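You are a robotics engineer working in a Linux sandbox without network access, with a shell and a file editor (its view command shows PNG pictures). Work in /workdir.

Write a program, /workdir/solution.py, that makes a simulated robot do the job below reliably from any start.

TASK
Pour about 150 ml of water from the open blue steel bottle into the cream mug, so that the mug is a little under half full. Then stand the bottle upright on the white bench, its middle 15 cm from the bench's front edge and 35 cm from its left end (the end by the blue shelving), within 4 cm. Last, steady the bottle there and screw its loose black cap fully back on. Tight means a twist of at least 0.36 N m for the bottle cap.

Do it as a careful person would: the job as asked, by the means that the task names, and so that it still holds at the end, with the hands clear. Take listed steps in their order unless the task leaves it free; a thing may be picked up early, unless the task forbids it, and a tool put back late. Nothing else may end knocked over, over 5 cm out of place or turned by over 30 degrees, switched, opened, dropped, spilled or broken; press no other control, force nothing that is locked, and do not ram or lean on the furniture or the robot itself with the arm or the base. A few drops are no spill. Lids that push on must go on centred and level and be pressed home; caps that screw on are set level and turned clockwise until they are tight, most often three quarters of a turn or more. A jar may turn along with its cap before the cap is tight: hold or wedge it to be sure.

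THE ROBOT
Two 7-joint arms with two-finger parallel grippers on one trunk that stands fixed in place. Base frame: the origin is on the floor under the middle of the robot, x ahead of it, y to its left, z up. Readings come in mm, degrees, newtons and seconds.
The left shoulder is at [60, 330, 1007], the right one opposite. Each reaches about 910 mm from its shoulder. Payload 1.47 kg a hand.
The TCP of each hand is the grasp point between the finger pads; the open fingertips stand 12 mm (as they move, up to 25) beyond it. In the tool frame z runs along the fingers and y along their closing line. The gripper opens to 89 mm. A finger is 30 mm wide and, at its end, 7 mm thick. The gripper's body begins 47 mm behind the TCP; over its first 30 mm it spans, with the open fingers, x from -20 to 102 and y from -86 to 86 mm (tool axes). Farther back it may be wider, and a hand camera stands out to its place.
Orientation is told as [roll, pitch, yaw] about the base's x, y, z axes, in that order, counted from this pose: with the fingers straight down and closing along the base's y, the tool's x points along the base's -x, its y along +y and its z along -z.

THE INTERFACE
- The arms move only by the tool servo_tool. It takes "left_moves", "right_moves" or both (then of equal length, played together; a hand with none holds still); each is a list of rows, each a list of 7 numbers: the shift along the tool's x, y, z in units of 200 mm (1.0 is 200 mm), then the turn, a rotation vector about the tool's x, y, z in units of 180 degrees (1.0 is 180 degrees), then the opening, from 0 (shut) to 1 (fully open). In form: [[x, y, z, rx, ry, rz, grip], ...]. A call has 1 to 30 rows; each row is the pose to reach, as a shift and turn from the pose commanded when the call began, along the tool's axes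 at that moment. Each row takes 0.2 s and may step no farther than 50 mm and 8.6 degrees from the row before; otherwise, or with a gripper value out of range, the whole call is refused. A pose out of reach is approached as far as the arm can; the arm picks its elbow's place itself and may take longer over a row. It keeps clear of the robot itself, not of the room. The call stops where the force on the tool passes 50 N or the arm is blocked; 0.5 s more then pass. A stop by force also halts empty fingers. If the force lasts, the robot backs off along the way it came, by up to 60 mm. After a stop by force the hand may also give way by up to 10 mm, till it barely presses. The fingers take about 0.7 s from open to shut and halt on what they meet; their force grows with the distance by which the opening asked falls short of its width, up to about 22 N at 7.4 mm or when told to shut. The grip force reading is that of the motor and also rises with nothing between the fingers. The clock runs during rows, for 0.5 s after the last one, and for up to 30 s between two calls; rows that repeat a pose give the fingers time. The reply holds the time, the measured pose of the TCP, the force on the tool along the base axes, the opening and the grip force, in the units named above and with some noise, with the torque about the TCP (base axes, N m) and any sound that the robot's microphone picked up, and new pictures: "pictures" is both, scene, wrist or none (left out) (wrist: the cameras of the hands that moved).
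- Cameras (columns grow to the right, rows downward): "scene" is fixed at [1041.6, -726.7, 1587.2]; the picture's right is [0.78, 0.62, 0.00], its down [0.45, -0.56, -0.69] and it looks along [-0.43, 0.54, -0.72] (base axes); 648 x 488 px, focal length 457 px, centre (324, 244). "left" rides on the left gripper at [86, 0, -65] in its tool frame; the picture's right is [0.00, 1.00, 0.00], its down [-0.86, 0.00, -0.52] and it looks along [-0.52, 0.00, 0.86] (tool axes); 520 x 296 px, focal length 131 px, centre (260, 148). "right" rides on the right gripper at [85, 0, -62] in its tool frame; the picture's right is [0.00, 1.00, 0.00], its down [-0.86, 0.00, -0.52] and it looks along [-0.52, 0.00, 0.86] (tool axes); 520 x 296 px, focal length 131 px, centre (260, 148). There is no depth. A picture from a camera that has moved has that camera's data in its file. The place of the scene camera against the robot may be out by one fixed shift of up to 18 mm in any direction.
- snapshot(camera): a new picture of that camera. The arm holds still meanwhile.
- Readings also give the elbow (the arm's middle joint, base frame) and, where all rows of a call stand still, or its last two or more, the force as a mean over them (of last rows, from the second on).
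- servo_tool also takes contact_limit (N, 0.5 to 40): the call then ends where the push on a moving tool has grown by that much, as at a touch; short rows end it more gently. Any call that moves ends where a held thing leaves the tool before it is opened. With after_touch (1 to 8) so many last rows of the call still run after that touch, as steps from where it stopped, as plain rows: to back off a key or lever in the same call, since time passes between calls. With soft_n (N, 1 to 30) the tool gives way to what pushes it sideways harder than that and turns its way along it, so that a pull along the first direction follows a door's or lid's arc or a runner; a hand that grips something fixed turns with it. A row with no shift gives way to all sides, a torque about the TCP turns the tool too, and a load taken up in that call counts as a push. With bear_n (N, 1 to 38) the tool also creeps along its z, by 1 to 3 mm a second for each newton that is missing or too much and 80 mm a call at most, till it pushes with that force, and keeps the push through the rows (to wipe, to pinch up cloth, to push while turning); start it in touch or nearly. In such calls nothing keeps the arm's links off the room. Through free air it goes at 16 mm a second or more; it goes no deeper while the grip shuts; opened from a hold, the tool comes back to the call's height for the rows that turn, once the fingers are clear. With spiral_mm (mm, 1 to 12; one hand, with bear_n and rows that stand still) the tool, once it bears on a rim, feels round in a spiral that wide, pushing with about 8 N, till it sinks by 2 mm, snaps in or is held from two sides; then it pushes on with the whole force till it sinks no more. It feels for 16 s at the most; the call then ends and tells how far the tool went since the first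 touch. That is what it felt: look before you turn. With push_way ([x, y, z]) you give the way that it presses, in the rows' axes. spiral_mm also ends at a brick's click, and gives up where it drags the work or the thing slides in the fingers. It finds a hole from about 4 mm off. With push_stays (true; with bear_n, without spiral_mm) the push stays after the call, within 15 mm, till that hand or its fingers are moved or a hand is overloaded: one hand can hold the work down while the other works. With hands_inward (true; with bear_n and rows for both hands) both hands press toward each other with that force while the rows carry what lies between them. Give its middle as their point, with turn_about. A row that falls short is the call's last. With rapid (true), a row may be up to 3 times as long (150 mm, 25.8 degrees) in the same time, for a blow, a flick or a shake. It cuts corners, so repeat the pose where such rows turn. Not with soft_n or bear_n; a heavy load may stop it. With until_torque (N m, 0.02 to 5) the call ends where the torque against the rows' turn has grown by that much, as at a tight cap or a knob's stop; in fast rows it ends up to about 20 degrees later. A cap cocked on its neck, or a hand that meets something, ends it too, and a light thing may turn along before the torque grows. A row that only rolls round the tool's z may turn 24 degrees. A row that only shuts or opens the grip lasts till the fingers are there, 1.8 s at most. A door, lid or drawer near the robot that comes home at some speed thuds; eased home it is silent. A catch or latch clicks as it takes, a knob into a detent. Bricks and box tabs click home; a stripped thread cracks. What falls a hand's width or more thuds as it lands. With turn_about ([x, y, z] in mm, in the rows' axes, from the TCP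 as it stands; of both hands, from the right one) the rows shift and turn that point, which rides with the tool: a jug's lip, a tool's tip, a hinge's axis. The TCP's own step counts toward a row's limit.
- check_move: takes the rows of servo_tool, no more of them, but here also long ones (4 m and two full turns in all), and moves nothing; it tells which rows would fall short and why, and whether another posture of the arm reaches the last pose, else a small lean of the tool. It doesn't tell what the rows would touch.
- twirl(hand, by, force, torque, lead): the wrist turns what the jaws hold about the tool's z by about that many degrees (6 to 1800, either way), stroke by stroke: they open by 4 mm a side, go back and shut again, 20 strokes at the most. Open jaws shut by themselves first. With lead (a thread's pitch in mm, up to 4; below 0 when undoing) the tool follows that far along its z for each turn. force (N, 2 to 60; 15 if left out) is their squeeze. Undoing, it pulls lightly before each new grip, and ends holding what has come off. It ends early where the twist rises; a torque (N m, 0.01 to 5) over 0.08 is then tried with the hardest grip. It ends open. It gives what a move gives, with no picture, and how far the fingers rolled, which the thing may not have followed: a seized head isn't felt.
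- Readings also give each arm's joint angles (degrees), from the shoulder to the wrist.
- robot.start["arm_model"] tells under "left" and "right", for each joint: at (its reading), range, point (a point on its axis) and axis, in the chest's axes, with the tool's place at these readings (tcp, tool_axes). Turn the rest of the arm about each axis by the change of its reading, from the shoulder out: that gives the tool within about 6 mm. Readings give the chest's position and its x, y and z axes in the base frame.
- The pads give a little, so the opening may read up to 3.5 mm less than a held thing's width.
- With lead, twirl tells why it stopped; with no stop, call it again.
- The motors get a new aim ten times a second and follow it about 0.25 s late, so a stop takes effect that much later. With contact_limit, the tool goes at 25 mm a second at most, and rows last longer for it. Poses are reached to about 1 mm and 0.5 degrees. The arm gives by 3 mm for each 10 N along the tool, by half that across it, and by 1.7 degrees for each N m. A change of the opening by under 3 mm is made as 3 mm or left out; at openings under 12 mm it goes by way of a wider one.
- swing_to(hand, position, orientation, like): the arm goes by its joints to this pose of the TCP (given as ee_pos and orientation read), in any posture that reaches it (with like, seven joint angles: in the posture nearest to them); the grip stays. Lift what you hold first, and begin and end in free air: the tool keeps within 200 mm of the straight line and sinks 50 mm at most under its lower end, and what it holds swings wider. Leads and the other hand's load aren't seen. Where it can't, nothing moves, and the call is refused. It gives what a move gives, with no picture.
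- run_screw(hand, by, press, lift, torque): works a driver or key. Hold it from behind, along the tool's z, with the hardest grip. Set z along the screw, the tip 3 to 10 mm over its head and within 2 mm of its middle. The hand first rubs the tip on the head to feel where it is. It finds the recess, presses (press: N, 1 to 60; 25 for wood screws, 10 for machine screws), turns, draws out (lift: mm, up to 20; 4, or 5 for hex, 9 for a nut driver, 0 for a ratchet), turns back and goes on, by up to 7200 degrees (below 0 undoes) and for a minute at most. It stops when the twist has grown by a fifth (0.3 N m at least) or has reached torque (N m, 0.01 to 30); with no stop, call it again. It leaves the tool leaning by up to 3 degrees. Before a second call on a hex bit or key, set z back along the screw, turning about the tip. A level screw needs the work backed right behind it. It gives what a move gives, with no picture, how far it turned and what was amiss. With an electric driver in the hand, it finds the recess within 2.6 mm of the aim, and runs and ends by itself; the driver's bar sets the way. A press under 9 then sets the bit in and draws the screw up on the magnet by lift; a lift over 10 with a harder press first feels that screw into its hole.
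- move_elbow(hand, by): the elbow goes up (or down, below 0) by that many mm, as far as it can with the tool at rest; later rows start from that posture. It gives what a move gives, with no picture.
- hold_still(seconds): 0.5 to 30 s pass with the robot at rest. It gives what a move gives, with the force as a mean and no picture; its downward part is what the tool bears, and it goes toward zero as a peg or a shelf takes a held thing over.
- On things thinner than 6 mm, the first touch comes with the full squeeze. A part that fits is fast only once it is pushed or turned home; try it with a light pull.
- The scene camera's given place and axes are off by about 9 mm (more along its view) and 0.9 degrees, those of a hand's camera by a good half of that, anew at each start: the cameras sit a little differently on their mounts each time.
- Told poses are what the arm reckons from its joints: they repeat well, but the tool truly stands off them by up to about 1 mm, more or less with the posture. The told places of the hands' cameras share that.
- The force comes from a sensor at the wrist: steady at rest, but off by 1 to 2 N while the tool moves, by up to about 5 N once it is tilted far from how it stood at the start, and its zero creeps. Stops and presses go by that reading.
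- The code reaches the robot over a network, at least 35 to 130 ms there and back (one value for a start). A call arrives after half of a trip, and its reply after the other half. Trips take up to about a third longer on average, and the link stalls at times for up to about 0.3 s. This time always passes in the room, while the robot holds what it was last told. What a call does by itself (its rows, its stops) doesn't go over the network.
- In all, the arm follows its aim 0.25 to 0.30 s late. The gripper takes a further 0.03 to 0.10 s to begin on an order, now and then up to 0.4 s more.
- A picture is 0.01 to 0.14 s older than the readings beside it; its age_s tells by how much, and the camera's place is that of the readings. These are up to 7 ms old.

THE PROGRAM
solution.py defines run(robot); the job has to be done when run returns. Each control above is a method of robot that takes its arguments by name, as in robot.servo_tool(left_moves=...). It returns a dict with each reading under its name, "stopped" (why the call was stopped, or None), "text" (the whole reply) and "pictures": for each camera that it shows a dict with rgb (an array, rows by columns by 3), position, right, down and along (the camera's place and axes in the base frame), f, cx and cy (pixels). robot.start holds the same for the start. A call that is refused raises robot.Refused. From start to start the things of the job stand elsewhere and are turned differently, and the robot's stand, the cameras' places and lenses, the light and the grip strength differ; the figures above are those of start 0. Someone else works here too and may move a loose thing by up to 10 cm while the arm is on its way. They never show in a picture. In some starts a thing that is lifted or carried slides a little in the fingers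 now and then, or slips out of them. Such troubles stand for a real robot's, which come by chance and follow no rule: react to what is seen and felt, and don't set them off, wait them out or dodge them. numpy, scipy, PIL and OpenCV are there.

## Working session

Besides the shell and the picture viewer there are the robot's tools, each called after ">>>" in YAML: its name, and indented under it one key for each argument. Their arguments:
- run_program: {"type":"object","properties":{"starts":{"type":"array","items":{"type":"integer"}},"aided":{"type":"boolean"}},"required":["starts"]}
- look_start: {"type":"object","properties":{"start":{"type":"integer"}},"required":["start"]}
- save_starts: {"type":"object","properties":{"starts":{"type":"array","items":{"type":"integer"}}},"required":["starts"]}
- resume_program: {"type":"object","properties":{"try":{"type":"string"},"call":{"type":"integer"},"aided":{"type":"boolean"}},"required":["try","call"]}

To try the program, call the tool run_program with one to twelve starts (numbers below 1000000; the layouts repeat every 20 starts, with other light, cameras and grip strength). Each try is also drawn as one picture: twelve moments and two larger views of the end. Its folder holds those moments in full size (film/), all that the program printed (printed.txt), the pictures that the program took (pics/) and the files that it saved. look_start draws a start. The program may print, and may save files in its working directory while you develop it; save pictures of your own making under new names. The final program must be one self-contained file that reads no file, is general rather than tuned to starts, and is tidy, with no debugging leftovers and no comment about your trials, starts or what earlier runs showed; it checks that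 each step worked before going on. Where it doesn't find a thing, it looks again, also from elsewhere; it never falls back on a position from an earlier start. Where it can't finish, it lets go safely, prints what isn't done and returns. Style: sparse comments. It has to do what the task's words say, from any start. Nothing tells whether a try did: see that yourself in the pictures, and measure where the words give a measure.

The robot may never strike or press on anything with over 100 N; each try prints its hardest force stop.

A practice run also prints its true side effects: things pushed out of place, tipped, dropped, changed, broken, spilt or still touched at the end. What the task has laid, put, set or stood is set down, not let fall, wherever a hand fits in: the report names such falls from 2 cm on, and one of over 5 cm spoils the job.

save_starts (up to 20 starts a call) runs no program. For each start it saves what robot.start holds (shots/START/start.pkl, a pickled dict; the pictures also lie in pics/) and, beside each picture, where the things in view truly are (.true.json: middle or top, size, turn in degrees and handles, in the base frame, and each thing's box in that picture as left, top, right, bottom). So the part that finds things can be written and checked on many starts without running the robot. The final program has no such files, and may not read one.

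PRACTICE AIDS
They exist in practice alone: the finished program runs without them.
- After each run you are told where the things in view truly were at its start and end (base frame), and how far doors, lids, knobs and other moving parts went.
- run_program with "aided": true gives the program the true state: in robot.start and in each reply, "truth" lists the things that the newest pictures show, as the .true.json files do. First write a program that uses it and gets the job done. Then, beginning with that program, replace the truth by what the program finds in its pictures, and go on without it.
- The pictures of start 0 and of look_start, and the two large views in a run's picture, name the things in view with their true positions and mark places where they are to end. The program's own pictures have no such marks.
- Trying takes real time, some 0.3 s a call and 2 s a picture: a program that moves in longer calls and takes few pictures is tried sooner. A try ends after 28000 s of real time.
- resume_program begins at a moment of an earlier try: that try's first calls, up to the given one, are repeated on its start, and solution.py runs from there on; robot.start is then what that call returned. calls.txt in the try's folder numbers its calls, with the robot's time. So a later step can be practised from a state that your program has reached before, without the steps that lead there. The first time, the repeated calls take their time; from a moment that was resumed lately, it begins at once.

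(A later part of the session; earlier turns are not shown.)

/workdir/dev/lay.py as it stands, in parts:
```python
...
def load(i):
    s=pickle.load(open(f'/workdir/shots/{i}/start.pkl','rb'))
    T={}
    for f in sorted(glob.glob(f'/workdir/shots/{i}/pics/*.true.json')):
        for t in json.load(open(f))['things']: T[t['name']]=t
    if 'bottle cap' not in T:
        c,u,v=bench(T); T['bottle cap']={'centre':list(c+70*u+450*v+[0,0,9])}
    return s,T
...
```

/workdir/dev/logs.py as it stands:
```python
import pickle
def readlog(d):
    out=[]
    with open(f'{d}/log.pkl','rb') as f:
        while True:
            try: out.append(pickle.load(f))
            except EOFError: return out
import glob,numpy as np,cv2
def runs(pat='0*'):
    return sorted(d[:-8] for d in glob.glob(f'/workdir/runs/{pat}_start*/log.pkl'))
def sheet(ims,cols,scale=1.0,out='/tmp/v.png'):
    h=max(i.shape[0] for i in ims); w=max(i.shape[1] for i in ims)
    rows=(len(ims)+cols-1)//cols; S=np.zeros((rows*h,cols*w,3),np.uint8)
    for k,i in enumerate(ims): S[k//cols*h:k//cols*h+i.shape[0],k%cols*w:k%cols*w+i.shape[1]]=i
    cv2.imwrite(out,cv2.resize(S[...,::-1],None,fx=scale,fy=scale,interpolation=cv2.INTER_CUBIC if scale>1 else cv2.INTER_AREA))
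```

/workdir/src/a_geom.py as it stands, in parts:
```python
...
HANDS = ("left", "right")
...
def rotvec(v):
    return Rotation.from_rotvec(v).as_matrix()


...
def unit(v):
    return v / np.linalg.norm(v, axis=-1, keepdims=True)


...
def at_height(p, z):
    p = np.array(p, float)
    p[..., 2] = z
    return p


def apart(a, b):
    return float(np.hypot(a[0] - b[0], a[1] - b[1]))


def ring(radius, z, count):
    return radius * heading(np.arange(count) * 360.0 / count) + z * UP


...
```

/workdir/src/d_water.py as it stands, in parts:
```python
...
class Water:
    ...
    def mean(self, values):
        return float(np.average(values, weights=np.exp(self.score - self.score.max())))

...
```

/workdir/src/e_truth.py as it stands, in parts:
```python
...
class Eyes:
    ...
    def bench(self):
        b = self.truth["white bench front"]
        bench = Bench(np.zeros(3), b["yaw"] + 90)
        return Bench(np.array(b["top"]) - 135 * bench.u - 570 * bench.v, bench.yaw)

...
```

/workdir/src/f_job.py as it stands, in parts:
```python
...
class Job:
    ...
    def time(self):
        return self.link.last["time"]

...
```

View /tmp/v.png

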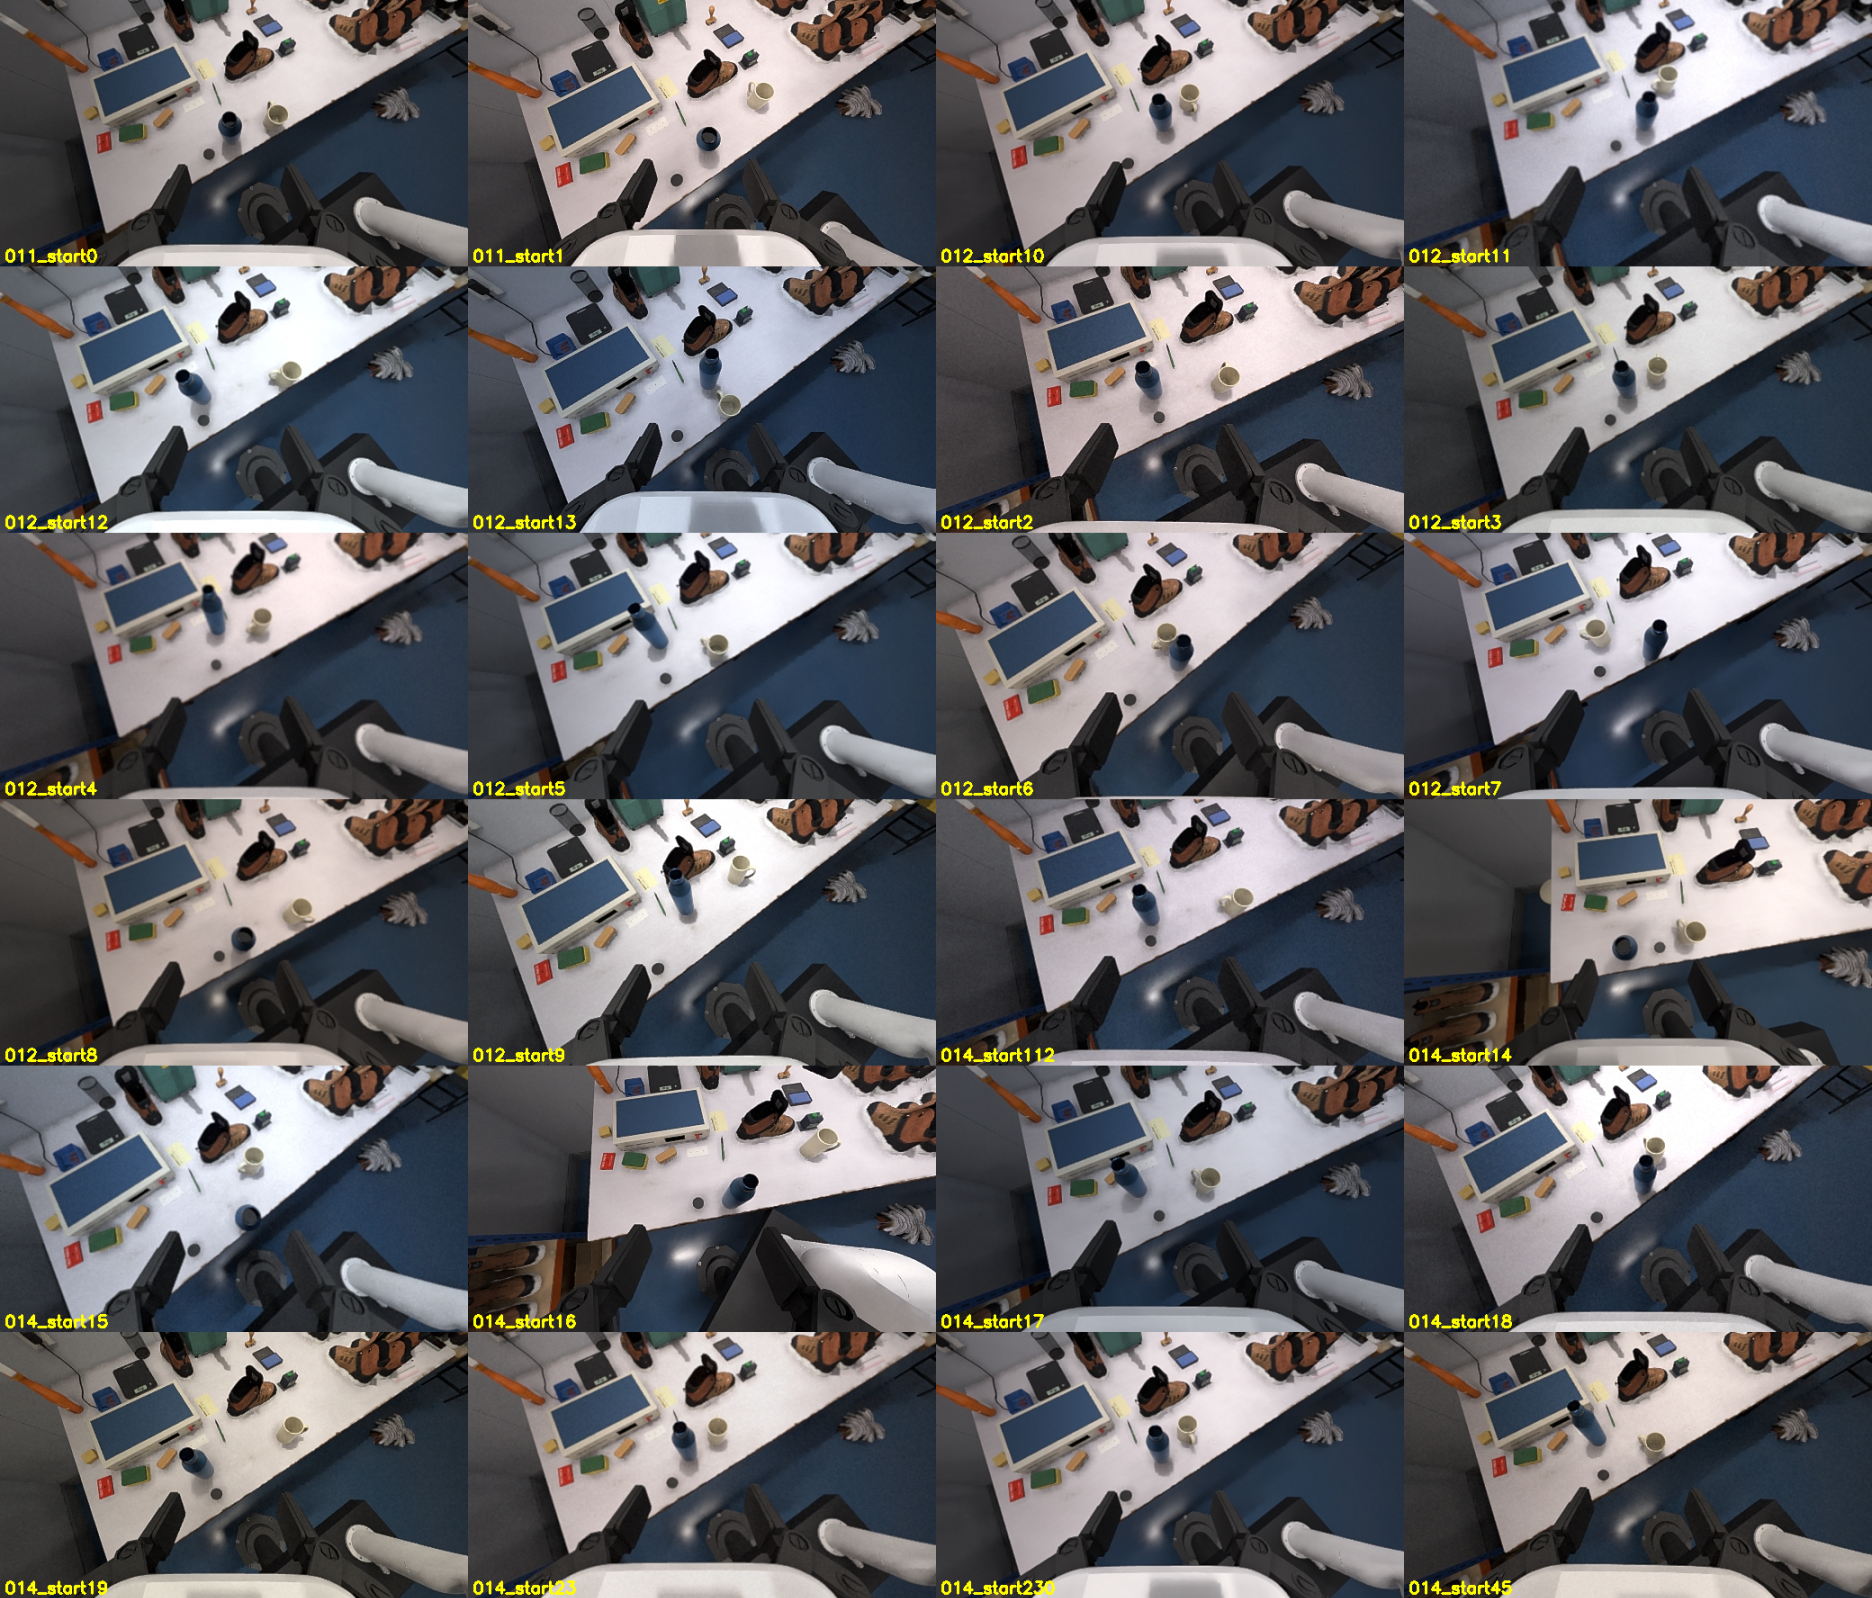

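```bash
cd /workdir/dev; cat > c1.py <<'E'
import sys,time,itertools
from logs import *
exec(open('../src/a_geom.py').read())
class View:
    def __init__(s,pic):
        s.rgb=pic['rgb']; s.p0=np.array(pic['position'],float); s.A0=np.column_stack([pic['right'],pic['down'],pic['along']])
        s.f=pic['f']; s.c=np.array([pic['cx']-.5,pic['cy']-.5])
    def pose(s,m): return s.p0+s.A0@m[:3], s.A0@rotvec(np.radians(m[3:6]))
    def feats(s):
        g=cv2.cvtColor(s.rgb,cv2.COLOR_RGB2GRAY)
        g=cv2.resize(g,None,fx=2,fy=2,interpolation=cv2.INTER_CUBIC)
        k,d=cv2.SIFT_create(1500,contrastThreshold=0.02,enable_precise_upscale=True).detectAndCompute(g,None)
        px=(np.array([x.pt for x in k])+.5)/2-.5
        d=np.sqrt(d/d.sum(1,keepdims=True))
        return np.c_[(px-s.c)/s.f,np.ones(len(px))],d
def sampson(a,b,ra,rb,m):
    pa,A=a.pose(m); pb,B=b.pose(m)
    t=unit(pb-pa); wa=ra@A.T; wb=rb@B.T
    na=np.cross(t,wb)@A; nb=np.cross(wa,t)@B
    return np.sum(ra*na,1)/np.sqrt(np.sum(na[:,:2]**2+nb[:,:2]**2,1))*a.f
def calib(views,verbose=False):
    F=[v.feats() for v in views]; pairs=[]
    for i,j in itertools.combinations(range(len(views)),2):
        if np.linalg.norm(views[i].p0-views[j].p0)<30: continue
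        S=F[i][1]@F[j][1].T
        b=S.argmax(1); top=np.sort(S,1)[:,-2:]
        ok=(S.argmax(0)[b]==np.arange(len(b)))&((1-top[:,1])<0.7*(1-top[:,0]))
        ra,rb=F[i][0][ok],F[j][0][b[ok]]
        moved=np.linalg.norm(ra-rb,axis=1)*views[i].f>6
        ok=moved&(np.abs(sampson(views[i],views[j],ra,rb,np.zeros(6)))<8)
        pairs.append((views[i],views[j],ra[ok],rb[ok]))
    def res(m): return np.r_[np.concatenate([sampson(*p,m) for p in pairs])/0.35, m[:3]/5,m[3:]/0.6]
    m=np.zeros(6)
    for sc in (5,1.2): r=least_squares(res,m,loss='cauchy',f_scale=sc); m=r.x
    e=res(m)[:-6]*.35
    sd=np.sqrt(np.diag(np.linalg.inv(r.jac.T@r.jac)))
    return m,sd,len(e),np.median(np.abs(e))
if __name__=='__main__':
  np.set_printoptions(precision=2,suppress=True,linewidth=200)
  out={}
  for d in runs('01[124]'):
    L=readlog(d)
    for h in HANDS:
        T=[View(e['pictures'][h]) for e in L if e['tag'] in('tour',) and h in e['pictures']]
        if len(T)<3: continue
        t0=time.time(); m,sd,n,med=calib(T); t1=time.time()
        A=[View(e['pictures'][h]) for e in L if e['tag'] in('start','tour','hover','approach 85','cap 265','cap 130','stood','done') and h in e['pictures']]
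        m2,sd2,n2,med2=calib(A)
        out[d,h]=(m,m2)
        print(d[-11:],h[0],len(T),m,sd,n,round(med,2),round(t1-t0,1),'|',m2-m,n2,round(med2,2))
  pickle.dump(out,open('/tmp/mounts.pkl','wb'))
E
python3 c1.py
```

```text
/011_start0 l 5 [-1.31 -3.7  -4.37  1.08 -0.31 -0.05] [0.16 0.42 0.46 0.03 0.01 0.04] 819 0.33 1.3 | [-0.25 -0.94  0.73 -0.03  0.03 -0.11] 1857 0.38
/011_start0 r 5 [ -4.57  -7.69 -14.87   0.57   0.39   0.08] [0.22 0.28 0.41 0.02 0.02 0.03] 920 0.29 1.2 | [-0.19 -0.33 -0.72 -0.04  0.01  0.03] 1764 0.25
/011_start1 l 5 [ 0.64 -2.06 -7.4   0.18  0.1  -0.18] [0.13 0.29 0.42 0.03 0.02 0.06] 507 0.34 1.2 | [ 1.38  0.02 -0.95 -0.04 -0.13  0.11] 932 0.32
/011_start1 r 5 [ 0.54  0.22  7.46  0.36 -0.08 -0.51] [0.12 0.32 0.42 0.02 0.01 0.03] 799 0.26 1.3 | [-0.09 -0.26 -0.54 -0.01  0.01 -0.06] 2302 0.32
012_start10 l 5 [-0.32 -2.86 -5.47  0.2   0.01  0.39] [0.23 0.39 0.42 0.02 0.02 0.04] 853 0.29 1.2 | [ 0.83 -0.08 -0.47  0.   -0.06 -0.02] 1885 0.34
012_start10 r 5 [ 0.44 -1.03 32.48 -0.03 -0.37 -0.18] [0.22 0.35 0.44 0.03 0.02 0.03] 698 0.27 1.1 | [-0.09 -0.48 -0.38 -0.06  0.   -0.02] 1147 0.29
012_start11 l 5 [ 3.09 -5.06  4.88  0.17  0.46 -0.47] [0.34 0.31 0.55 0.03 0.02 0.07] 626 0.5 1.0 | [-0.73  0.29  0.59  0.01  0.03  0.03] 1370 0.57
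012_start11 r 5 [-3.   -0.63 -5.6   0.33 -0.12  0.14] [0.29 0.18 0.46 0.02 0.02 0.04] 520 0.29 1.3 | [-0.23 -1.51 -2.09 -0.08  0.03  0.02] 916 0.3
012_start12 l 5 [-1.24 -0.35  1.12 -0.42  0.27 -0.08] [0.3  0.49 0.44 0.03 0.02 0.06] 763 0.33 1.2 | [ 0.77 -1.28 -0.1  -0.09 -0.06  0.05] 1655 0.39
012_start12 r 5 [-2.74 -2.54  0.39 -0.22 -0.63 -0.25] [0.24 0.22 0.42 0.02 0.02 0.04] 777 0.25 1.0 | [-0.38 -0.29 -0.23 -0.01  0.04  0.04] 940 0.28
012_start13 l 5 [-3.27  1.03 -6.81  0.21 -0.08 -0.16] [0.14 0.3  0.57 0.03 0.01 0.07] 460 0.36 1.3 | [ 0.04 -0.03 -0.73  0.04  0.   -0.21] 1156 0.38
012_start13 r 5 [ 3.3  -2.32  0.26 -0.18  0.49 -0.31] [0.15 0.38 0.52 0.02 0.01 0.04] 664 0.37 1.0 | [ 0.02  0.34  0.42  0.   -0.01 -0.  ] 1119 0.37
/012_start2 l 5 [ 1.15  3.34  8.18 -0.42 -0.15 -0.44] [0.12 0.38 0.61 0.03 0.02 0.07] 426 0.38 1.3 | [ 0.84 -1.34 -0.43 -0.04 -0.04 -0.09] 1172 0.43
/012_start2 r 5 [-1.98 -4.41  8.72 -0.19 -0.55  0.29] [0.26 0.2  0.48 0.02 0.02 0.04] 567 0.3 0.9 | [-0.43 -0.25 -0.14 -0.    0.04 -0.06] 994 0.32
/012_start3 l 5 [ 2.44 -0.65 -0.6   0.16  0.08  0.04] [0.29 0.49 0.51 0.03 0.02 0.06] 743 0.38 1.1 | [ 0.45 -0.81 -0.26 -0.07 -0.04  0.03] 1616 0.45
/012_start3 r 5 [-1.54  2.01  0.76  0.39 -0.18  0.15] [0.22 0.31 0.39 0.02 0.02 0.05] 596 0.34 0.8 | [ 0.03 -0.16 -0.06 -0.01 -0.01  0.03] 723 0.36
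/012_start4 l 5 [-0.61  0.39  0.38  0.42  0.12  0.58] [0.1  0.36 0.64 0.03 0.02 0.09] 436 0.43 0.9 | [ 1.64 -3.55  0.69 -0.15 -0.1   0.03] 1056 0.44
/012_start4 r 5 [ 0.64 -2.74  3.55 -0.34 -0.09  0.2 ] [0.29 0.31 0.55 0.02 0.02 0.04] 503 0.38 0.9 | [-0.13 -0.1   0.72  0.    0.01 -0.04] 965 0.33
/012_start5 l 5 [ 1.2  -3.88  6.79  0.31  0.04  0.5 ] [0.28 0.24 0.44 0.02 0.02 0.05] 677 0.31 0.9 | [ 0.37  0.08 -0.84  0.01 -0.02 -0.04] 1686 0.38
/012_start5 r 5 [ 3.82  1.88 -3.09  0.43  0.36  0.44] [0.27 0.32 0.44 0.03 0.02 0.04] 728 0.3 1.2 | [-0.41  0.26 -0.12  0.03  0.03  0.02] 857 0.32
/012_start6 l 5 [-2.08  1.72  9.39 -0.05 -0.14 -0.02] [0.12 0.34 0.41 0.02 0.01 0.05] 822 0.3 1.2 | [-0.07 -0.63  0.01 -0.06  0.01  0.02] 1806 0.36
/012_start6 r 5 [-1.93  6.66 -0.79  0.2  -0.12  0.24] [0.28 0.41 0.39 0.03 0.02 0.04] 667 0.33 0.9 | [ 0.22 -0.24  0.48 -0.   -0.02  0.01] 1152 0.34
/012_start7 l 5 [ 2.19  4.97 10.46  0.01  0.43  0.35] [0.14 0.37 0.55 0.02 0.01 0.06] 777 0.3 1.2 | [ 0.99 -0.43 -1.16 -0.05 -0.07 -0.01] 1868 0.34
/012_start7 r 5 [ 1.21  1.97 -3.44  0.38  0.37  0.6 ] [0.16 0.33 0.38 0.03 0.01 0.03] 746 0.24 1.2 | [-0.   -0.08 -0.06  0.    0.01 -0.01] 883 0.25
/012_start8 l 5 [ 3.15 -1.47 -1.1   0.32  0.27  0.56] [0.09 0.23 0.59 0.03 0.01 0.06] 517 0.34 0.9 | [ 0.31 -0.82 -0.75 -0.03 -0.02 -0.22] 1284 0.37
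/012_start8 r 5 [ 1.32 -3.67  0.03 -0.06 -0.19 -0.21] [0.23 0.34 0.43 0.02 0.02 0.04] 627 0.31 0.9 | [-1.37 -1.58 -0.56 -0.1   0.11  0.04] 1109 0.31
/012_start9 l 5 [ 2.34 -0.79  3.85  0.38  0.39  0.99] [0.07 0.13 0.35 0.03 0.01 0.06] 629 0.34 1.2 | [ 1.2  -3.03 -0.98 -0.16 -0.07 -0.16] 1071 0.38
/012_start9 r 5 [ 1.67  5.12 -5.85  0.06  0.18  0.19] [0.23 0.24 0.42 0.02 0.02 0.04] 667 0.26 1.3 | [ 0.17 -0.18  0.69 -0.01 -0.03 -0.02] 2185 0.24
14_start112 l 5 [-0.21  3.77  6.95  0.33 -0.02 -0.38] [0.15 0.38 0.46 0.03 0.01 0.05] 637 0.35 1.2 | [ 0.3  -1.39  0.99 -0.01  0.01 -0.18] 1520 0.44
14_start112 r 5 [-8.85 -1.11 11.3   0.17  0.27  0.1 ] [0.22 0.31 0.44 0.02 0.02 0.03] 682 0.24 1.2 | [-0.31 -0.37 -0.1  -0.01  0.02  0.06] 1251 0.24
014_start14 l 5 [-6.04 -0.01 -3.24 -0.05  0.24  0.06] [0.21 0.34 0.36 0.02 0.01 0.04] 831 0.36 1.2 | [-0.58 -1.55  0.88 -0.07  0.06 -0.26] 2169 0.38
014_start14 r 5 [ 4.23  2.32  5.69  0.16  0.08 -0.23] [0.32 0.47 0.44 0.04 0.03 0.05] 547 0.27 1.2 | [ 0.35 -0.32  1.6   0.04 -0.04  0.  ] 980 0.36
014_start15 l 5 [ 0.22 -5.11  7.43 -0.11  0.06  0.13] [0.16 0.25 0.4  0.02 0.01 0.06] 786 0.43 1.0 | [-0.74  0.96  0.37  0.05  0.05  0.04] 1625 0.47
014_start15 r 5 [-4.94  4.25  1.46  0.07 -0.44 -0.16] [0.2  0.26 0.42 0.02 0.02 0.04] 724 0.3 1.3 | [-0.71 -0.82  0.25 -0.07  0.05  0.01] 1224 0.28
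014_start16 l 5 [-0.84  2.6  13.87  0.03 -0.53 -0.76] [0.16 0.31 0.46 0.02 0.01 0.04] 653 0.28 1.3 | [-0.11  0.19 -0.09  0.    0.01 -0.  ] 1131 0.32
014_start16 r 5 [-0.23  0.78 -4.71 -0.01  0.47  0.18] [0.15 0.15 0.57 0.03 0.02 0.07] 388 0.42 1.2 | [ 3.03 -1.81 -2.26 -0.07 -0.2  -0.21] 827 0.38
014_start17 l 5 [ 0.77  4.03  3.79 -0.28  0.04 -0.33] [0.1  0.28 0.44 0.02 0.01 0.05] 763 0.28 1.1 | [-0.08 -0.41  0.94 -0.02  0.01 -0.01] 1826 0.35
014_start17 r 5 [-1.1   1.51 -7.44  0.13 -0.24 -0.06] [0.11 0.09 0.35 0.02 0.01 0.04] 792 0.26 1.2 | [ 0.03  0.05 -0.24 -0.01 -0.01  0.02] 1418 0.25
014_start18 l 5 [-0.63  1.16  1.82 -0.02 -0.31  0.15] [0.13 0.2  0.55 0.03 0.01 0.06] 669 0.37 1.2 | [ 0.01 -0.15  1.08 -0.    0.02 -0.11] 1502 0.46
014_start18 r 5 [ 3.28  4.13  3.81 -0.12 -0.08 -0.48] [0.15 0.37 0.5  0.03 0.01 0.04] 777 0.3 1.2 | [-0.05 -0.09 -0.69 -0.01  0.    0.  ] 1455 0.29
014_start19 l 5 [-0.53  0.32 -0.74  0.59  0.29 -0.1 ] [0.08 0.17 0.54 0.03 0.01 0.06] 502 0.37 1.3 | [ 1.67 -2.6   0.37 -0.14 -0.1  -0.05] 1277 0.43
014_start19 r 5 [ 2.96 -2.14  3.44  0.1   0.63  0.45] [0.16 0.34 0.36 0.02 0.02 0.03] 827 0.23 1.4 | [-0.05  0.11 -0.35  0.01 -0.   -0.02] 1250 0.26
014_start23 l 5 [ 5.17  2.81 -0.02 -0.4  -0.25  0.19] [0.23 0.3  0.44 0.03 0.02 0.06] 699 0.41 1.4 | [-0.23  1.93  1.34  0.07 -0.01  0.22] 1589 0.45
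014_start23 r 5 [ 0.53  0.58  0.94  0.17 -0.35  0.22] [0.08 0.13 0.34 0.01 0.01 0.03] 832 0.28 1.2 | [-0.66 -0.84 -0.83 -0.07  0.05  0.06] 1544 0.24
14_start230 l 5 [ 3.18 -1.18 -4.21 -0.15  0.01  0.34] [0.3  0.43 0.36 0.03 0.02 0.06] 854 0.31 1.4 | [-0.08 -0.22  0.05 -0.03  0.    0.06] 1890 0.38
14_start230 r 5 [-2.69  1.91 -0.07 -0.33 -0.11  0.56] [0.13 0.12 0.26 0.01 0.01 0.04] 675 0.36 1.1 | [-0.09 -0.16  0.4   0.04  0.04 -0.06] 1191 0.38
014_start45 l 5 [-0.04  2.55 -1.3  -0.13 -0.65 -0.44] [0.08 0.22 0.42 0.03 0.01 0.06] 661 0.37 1.4 | [ 0.09 -0.5  -0.26 -0.05 -0.01 -0.06] 1632 0.39
014_start45 r 5 [ 1.06  2.33 -5.91  0.1  -0.01 -0.24] [0.1  0.28 0.4  0.02 0.01 0.03] 754 0.28 1.3 | [ 0.75 -1.7  -1.23 -0.06 -0.03 -0.03] 1343 0.26
014_start67 l 5 [-1.26  1.28 -5.96  0.38 -0.4   0.59] [0.11 0.09 0.39 0.02 0.01 0.05] 670 0.31 1.4 | [ 0.21  0.41 -0.83  0.02 -0.01  0.01] 1552 0.34
014_start67 r 5 [-1.17 -1.33  1.41  0.13  0.08 -0.22] [0.14 0.13 0.35 0.01 0.01 0.03] 690 0.27 1.5 | [-1.41 -0.97 -0.03 -0.08  0.08  0.04] 1161 0.26
```

```bash
cd /workdir/dev; cat > c2.py <<'E'
from c1 import *
def und(r,m):
    q=r[:,:2]+m[8:10]/131; r2=np.sum(q*q,1,keepdims=True)
    return np.c_[q*(1+m[6]/100+m[7]/100*r2),np.ones(len(r))]
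def calib2(views,pri):
    F=[v.feats() for v in views]; pairs=[]
    for i,j in itertools.combinations(range(len(views)),2):
        if np.linalg.norm(views[i].p0-views[j].p0)<30: continue
        S=F[i][1]@F[j][1].T
        b=S.argmax(1); top=np.sort(S,1)[:,-2:]
        ok=(S.argmax(0)[b]==np.arange(len(b)))&((1-top[:,1])<0.7*(1-top[:,0]))
        ra,rb=F[i][0][ok],F[j][0][b[ok]]
        moved=np.linalg.norm(ra-rb,axis=1)*views[i].f>6
        ok=moved&(np.abs(sampson(views[i],views[j],ra,rb,np.zeros(6)))<8)
        pairs.append((views[i],views[j],ra[ok],rb[ok]))
    def res(m): return np.r_[np.concatenate([sampson(a,b,und(ra,m),und(rb,m),m) for a,b,ra,rb in pairs])/0.35, m/pri]
    m=np.zeros(10)
    for sc in (5,1.2): r=least_squares(res,m,loss='cauchy',f_scale=sc); m=r.x
    e=res(m)[:-10]*.35
    sd=np.sqrt(np.diag(np.linalg.inv(r.jac.T@r.jac)))
    return m,sd,len(e),np.median(np.abs(e))
np.set_printoptions(precision=2,suppress=True,linewidth=200)
for d in runs('012')[:8]:
    L=readlog(d)
    for h in HANDS:
        A=[View(e['pictures'][h]) for e in L if e['tag'] in('start','tour','hover','approach 85','cap 265','cap 130','stood','done') and h in e['pictures']]
        m,sd,n,med=calib2(A,np.array([8,8,15,1,1,1,3,3,3,3]))
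        print(d[-11:],h[0],A[0].f,m,sd[6:],n,round(med,2))
E
python3 c2.py
```

```text
012_start10 l 130.9 [ 0.43 -3.26 -4.66  0.23 -0.03  0.35  0.32  0.04 -0.    0.13] [0.06 0.03 0.07 0.07] 1885 0.33
012_start10 r 130.9 [ 0.22 -2.08 32.27 -0.06 -0.37 -0.2   0.03 -0.01  0.05  0.21] [0.13 0.04 0.09 0.11] 1147 0.29
012_start11 l 130.9 [ 2.71 -3.71  2.47  0.18  0.46 -0.41 -0.61 -0.11 -0.04 -0.18] [0.08 0.03 0.07 0.1 ] 1370 0.56
012_start11 r 130.9 [-3.93 -1.18 -4.01  0.29 -0.11  0.21  0.69  0.12  0.28 -0.11] [0.09 0.04 0.12 0.11] 916 0.3
012_start12 l 130.9 [-1.06 -0.47  0.53 -0.5   0.23 -0.04 -0.03  0.03  0.06 -0.25] [0.06 0.03 0.07 0.1 ] 1655 0.38
012_start12 r 130.9 [-2.26 -3.17  3.15 -0.24 -0.59 -0.21  0.41  0.15 -0.24  0.08] [0.11 0.04 0.09 0.11] 940 0.27
012_start13 l 130.9 [-2.58  0.24 -9.15  0.21 -0.09 -0.4  -0.15 -0.14 -0.11  0.09] [0.09 0.04 0.08 0.14] 1156 0.37
012_start13 r 130.9 [ 3.62 -2.66  0.34 -0.15  0.5  -0.34 -0.03 -0.03 -0.11  0.23] [0.1  0.04 0.1  0.11] 1119 0.36
/012_start2 l 130.9 [ 0.35  0.97  8.19 -0.42 -0.25 -0.5   0.06  0.02  0.71  0.39] [0.1  0.03 0.07 0.1 ] 1172 0.43
/012_start2 r 130.9 [-2.11 -4.42  8.16 -0.28 -0.52  0.22 -0.08  0.01 -0.07 -0.38] [0.13 0.05 0.11 0.1 ] 994 0.31
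/012_start3 l 130.9 [ 2.52 -3.33 -0.02  0.14  0.04  0.07  0.19  0.06  0.18  0.59] [0.07 0.03 0.07 0.09] 1616 0.46
/012_start3 r 130.9 [-0.59  1.73  2.12  0.35 -0.17  0.15  0.31  0.05 -0.32 -0.07] [0.15 0.05 0.11 0.13] 723 0.34
/012_start4 l 130.9 [ 0.82 -2.81  0.76  0.24 -0.02  0.61 -0.03 -0.04  0.22 -0.21] [0.1  0.04 0.1  0.14] 1056 0.45
/012_start4 r 130.9 [-0.49 -0.08 -0.78 -0.37 -0.04  0.1  -0.85 -0.22  0.1  -0.7 ] [0.1  0.04 0.09 0.11] 965 0.34
/012_start5 l 130.9 [ 1.17 -3.25  5.35  0.26  0.    0.44 -0.02 -0.08  0.18 -0.36] [0.09 0.03 0.08 0.1 ] 1686 0.38
/012_start5 r 130.9 [ 2.11  3.62 -4.62  0.42  0.36  0.47 -0.26 -0.    0.45 -0.5 ] [0.13 0.05 0.08 0.15] 857 0.32
```

```bash
cd /workdir/dev; cat > v3.py <<'E'
from c1 import *
M=pickle.load(open('/tmp/mounts.pkl','rb'))
NAMES={"bottle": "steel water bottle", "mug": "mug", "cap": "bottle cap"}
name=sys.argv[1]; tags=sys.argv[2].split(','); half=float(sys.argv[3]); per=int(sys.argv[4])
ims=[]
rng=np.random.default_rng(int(sys.argv[5]) if len(sys.argv)>5 else 0)
for d in runs('01[124]'):
    L=readlog(d); got=[]
    for e in L:
        if e['tag'] not in tags: continue
        for h,p in e['pictures'].items():
            if h=='scene' or (d,h) not in M or NAMES[name] not in e['known']: continue
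            v=View(p); o,A=v.pose(M[d,h][1]); c=A.T@(np.array(e['known'][NAMES[name]]['centre'])-o)
            px=c[:2]/c[2]*v.f+v.c
            if c[2]<0 or not(0<px[0]<520 and 0<px[1]<296): continue
            s=80/(half*v.f/c[2])
            got.append(cv2.warpAffine(v.rgb,np.array([[s,0,80-s*px[0]],[0,s,80-s*px[1]]]),(160,160),flags=cv2.INTER_CUBIC))
    ims+=[got[i] for i in rng.permutation(len(got))[:per]]
sheet(ims[:77],11,1.0)
E
python3 v3.py bottle tour,hover 150 3; cp /tmp/v.png /tmp/v1.png;  python3 v3.py mug tour,hover,held,'approach 85' 110 3; cp /tmp/v.png /tmp/v2.png
```

```text
(no output)
```

View /tmp/v1.png

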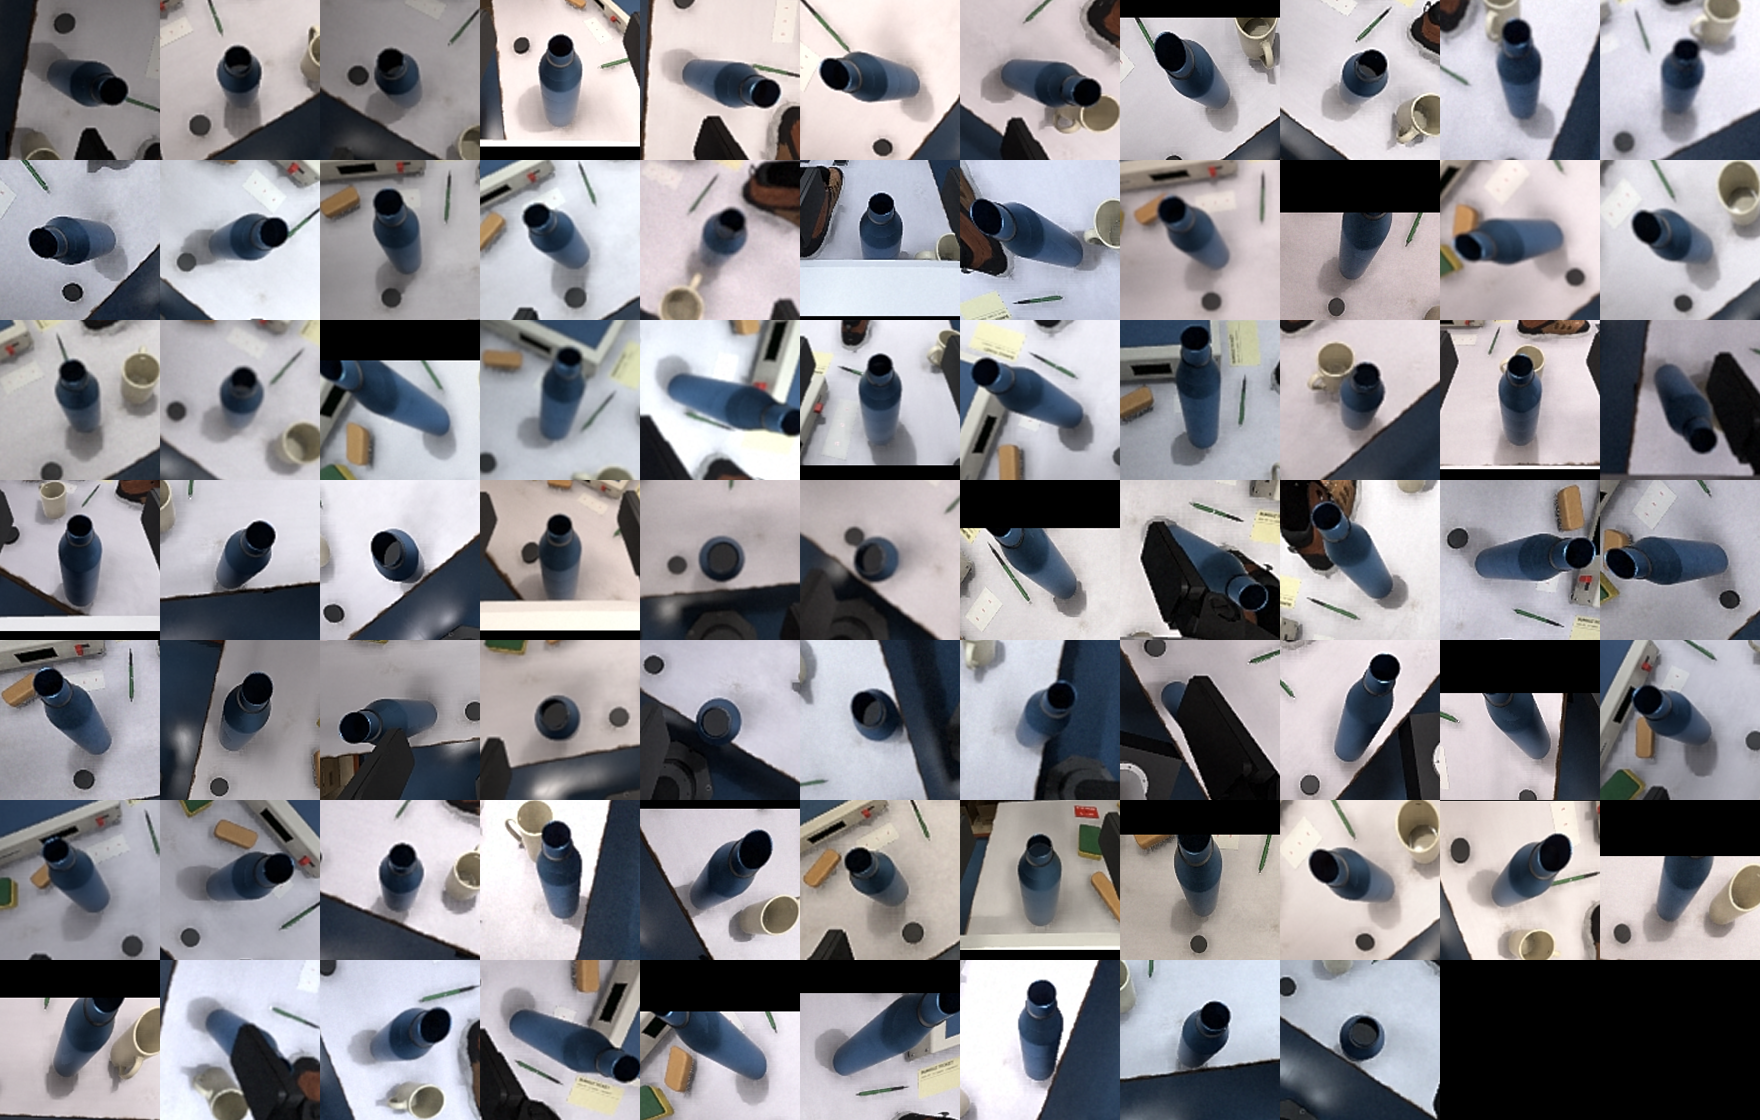

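View /tmp/v2.png

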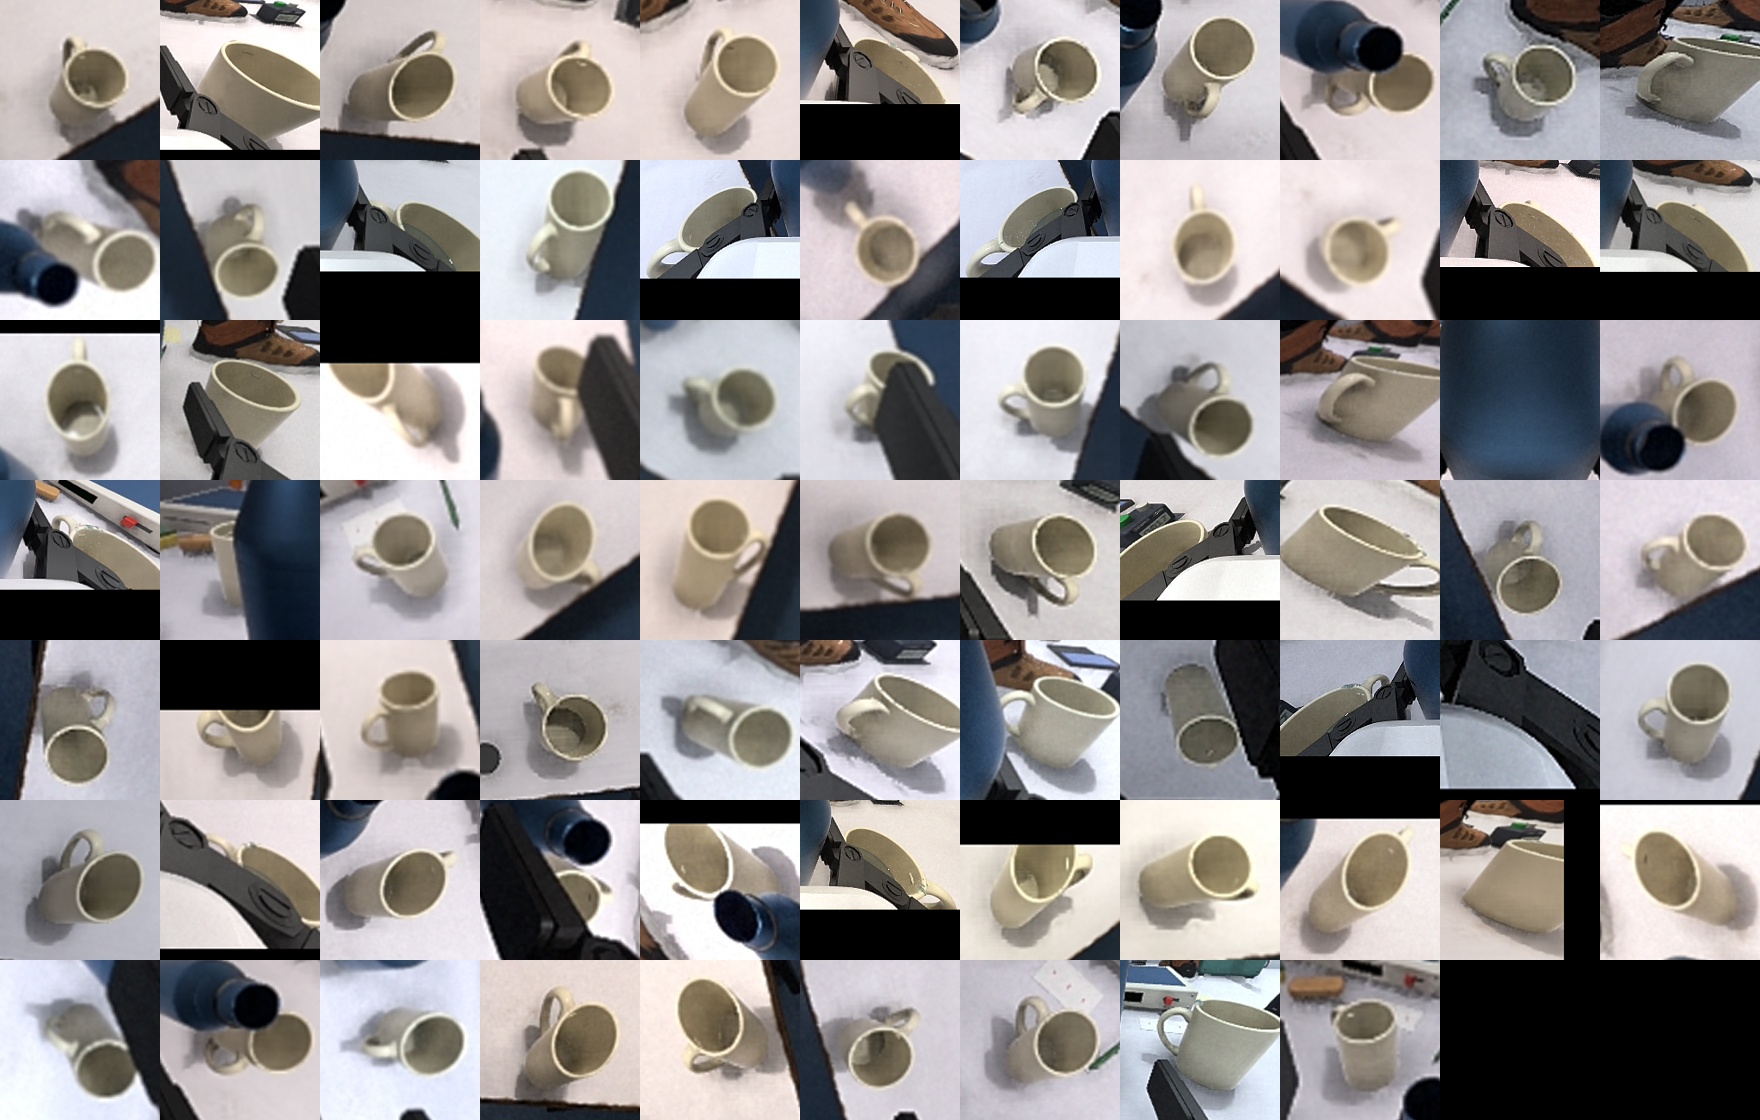

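```bash
cd /workdir/dev; cat > v4.py <<'E'
from c1 import *
M=pickle.load(open('/tmp/mounts.pkl','rb'))
NAMES={"bottle": "steel water bottle", "mug": "mug", "cap": "bottle cap"}
def lab(rgb):
    x=cv2.GaussianBlur(rgb.astype(np.float32),(0,0),0.8)
    f=x[::3,::3].reshape(-1,3); low=f.min(1)
    pale=f[(low>=np.percentile(low,80))]
    level=np.median(pale)
    f=f[(low>0.6*level)&(f.max(1)<250)&(low>0.8*f.max(1))]
    w=np.median(f/f.mean(1,keepdims=True),0)*level
    q=np.log(x/w+0.04)
    return np.dstack([q.mean(2),q[...,0]-q[...,2],q[...,1]-(q[...,0]+q[...,2])/2]),w
import collections
S=collections.defaultdict(list); W=[]
for d in runs('01[124]'):
    L=readlog(d); got=[]
    for e in L:
        if e['tag'] not in('tour','hover','approach 85','cap 265','cap 130','cap 65'): continue
        for h,p in e['pictures'].items():
            if h=='scene' or (d,h) not in M: continue
            v=View(p); o,A=v.pose(M[d,h][1]); F,w=lab(v.rgb); W.append(w)
            K=e['known']
            def samp(key,P):
                c=(P-o)@A; px=(c[:,:2]/c[:,2:]*v.f+v.c).round().astype(int)
                ok=(c[:,2]>0)&(px[:,0]>0)&(px[:,0]<520)&(px[:,1]>0)&(px[:,1]<165)
                if ok.any(): S[key].append(F[px[ok,1],px[ok,0]])
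            if NAMES['bottle'] in K:
                b=at_height(K[NAMES['bottle']]['centre'],760)
                if apart(b,o)>90:
                  for z in (30,90,150): samp(f'bottle{z}',b+ring(20,z,6))
                samp('mouth',b+ring(8,213,6))
            if 'mug' in K:
                m=at_height(K['mug']['centre'],760); samp('mugtop',m+ring(20,95,6)); samp('mugmid',m+ring(20,35,6)); samp('mugrim',m+ring(37,95,12))
            if NAMES['cap'] in K: samp('cap',np.array(K[NAMES['cap']]['centre'])+ring(10,9,6))
            from lay import bench
            if 'white bench front' in K:
                c,u,vv=bench(K); samp('bench',np.array([c+a*u+bb*vv for a in (30,100,200) for bb in range(50,1100,100)]))
                samp('floor',np.array([c-40*u+bb*vv for bb in range(50,1100,100)]))
                samp('left',np.array([c+a*u-40*vv for a in range(0,500,50)]))
            if 'needle detector' in K: samp('detector',np.array(K['needle detector']['centre'])+ring(50,32,6))
            if 'bundle ticket' in K: samp('ticket',np.array(K['bundle ticket']['centre'])+ring(15,0,6))
            if 'nail brush' in K: samp('brush',np.array(K['nail brush']['centre'])+ring(6,12,6))
np.set_printoptions(precision=2,suppress=True,linewidth=200)
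for k,v in S.items():
    v=np.vstack(v); print(f'{k:10}',*[np.percentile(v[:,i],[3,15,50,85,97]) for i in range(3)])
print(np.percentile(np.array(W),[0,5,50,95,100],axis=0))
E
python3 v4.py
```

```text
bottle30   [-1.77 -1.3  -0.97 -0.78 -0.67] [-0.73 -0.62 -0.48 -0.31 -0.24] [-0.02 -0.01  0.01  0.04  0.06]
bottle90   [-1.9  -1.63 -1.26 -0.93 -0.8 ] [-0.79 -0.7  -0.61 -0.47 -0.36] [-0.    0.01  0.04  0.06  0.08]
bottle150  [-2.48 -1.73 -1.46 -1.18 -0.98] [-0.77 -0.7  -0.63 -0.47 -0.24] [-0.03  0.01  0.05  0.07  0.09]
mouth      [-3.02 -2.85 -2.61 -1.44 -1.07] [-0.84 -0.7  -0.56 -0.26 -0.02] [-0.22 -0.13 -0.05  0.04  0.08]
mugtop     [-1.1  -0.78 -0.54 -0.15  0.02] [0.08 0.16 0.26 0.31 0.33] [0.04 0.05 0.07 0.09 0.1 ]
mugmid     [-1.14 -0.79 -0.43 -0.24 -0.07] [0.06 0.14 0.19 0.28 0.33] [0.02 0.04 0.05 0.08 0.09]
mugrim     [-1.02 -0.68 -0.33  0.07  0.15] [-0.02  0.    0.16  0.28  0.33] [-0.    0.    0.05  0.08  0.09]
cap        [-1.53 -1.36 -1.15 -0.96 -0.81] [-0.04 -0.02 -0.    0.01  0.03] [-0.01 -0.    0.01  0.01  0.02]
bench      [-1.3  -0.35 -0.08  0.08  0.16] [-0.6  -0.01  0.    0.01  0.16] [-0.01 -0.01 -0.    0.01  0.06]
floor      [-2.09 -1.68 -1.41 -1.11 -0.75] [-0.64 -0.56 -0.46 -0.08  0.55] [-0.03 -0.    0.02  0.04  0.06]
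brush      [-2.16 -1.52 -0.55 -0.46 -0.38] [-0.77 -0.67  0.64  0.67  0.68] [-0.03  0.05  0.08  0.09  0.1 ]
left       [-2.4  -1.89 -1.38 -1.15 -0.97] [-0.66 -0.11 -0.06 -0.01  1.17] [-0.06 -0.02 -0.    0.02  0.06]
detector   [-1.75 -1.53 -1.03 -0.88 -0.82] [-0.71 -0.66 -0.57 -0.53 -0.48] [0.01 0.01 0.03 0.07 0.09]
ticket     [-1.55 -0.2   0.    0.05  0.11] [-0.62  0.13  0.22  0.24  0.25] [0.03 0.06 0.1  0.11 0.11]
[[132.96 128.84 129.73]
 [168.35 166.22 169.57]
 [213.91 207.85 212.4 ]
 [245.04 238.05 247.67]
 [263.87 251.79 272.66]]
```

```bash
cd /workdir/dev; cat > v5.py <<'E'
from c1 import *
tags=sys.argv[1].split(','); x0,x1,y0,y1=map(int,sys.argv[2].split(',')); sc=float(sys.argv[3]); cols=int(sys.argv[4]); n=int(sys.argv[5]); gam=float(sys.argv[6])
ims=[]
for d in runs(sys.argv[7] if len(sys.argv)>7 else '01[124]'):
    L=readlog(d)
    for t in tags:
      for e in [e for e in L if e['tag']==t][:1]:
        for h,p in e['pictures'].items():
            ims.append(((p['rgb'][y0:y1,x0:x1]/255.)**gam*255).astype(np.uint8))
sheet(ims[:n],cols,sc)
E
python3 v5.py neck 170,350,40,230 2 5 20 0.6; cp /tmp/v.png /tmp/v1.png; python3 v5.py 'cap 130,cap 65,cap 26,cap held' 170,350,90,240 2.2 4 16 0.7; cp /tmp/v.png /tmp/v2.png
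```

```text
(no output)
```

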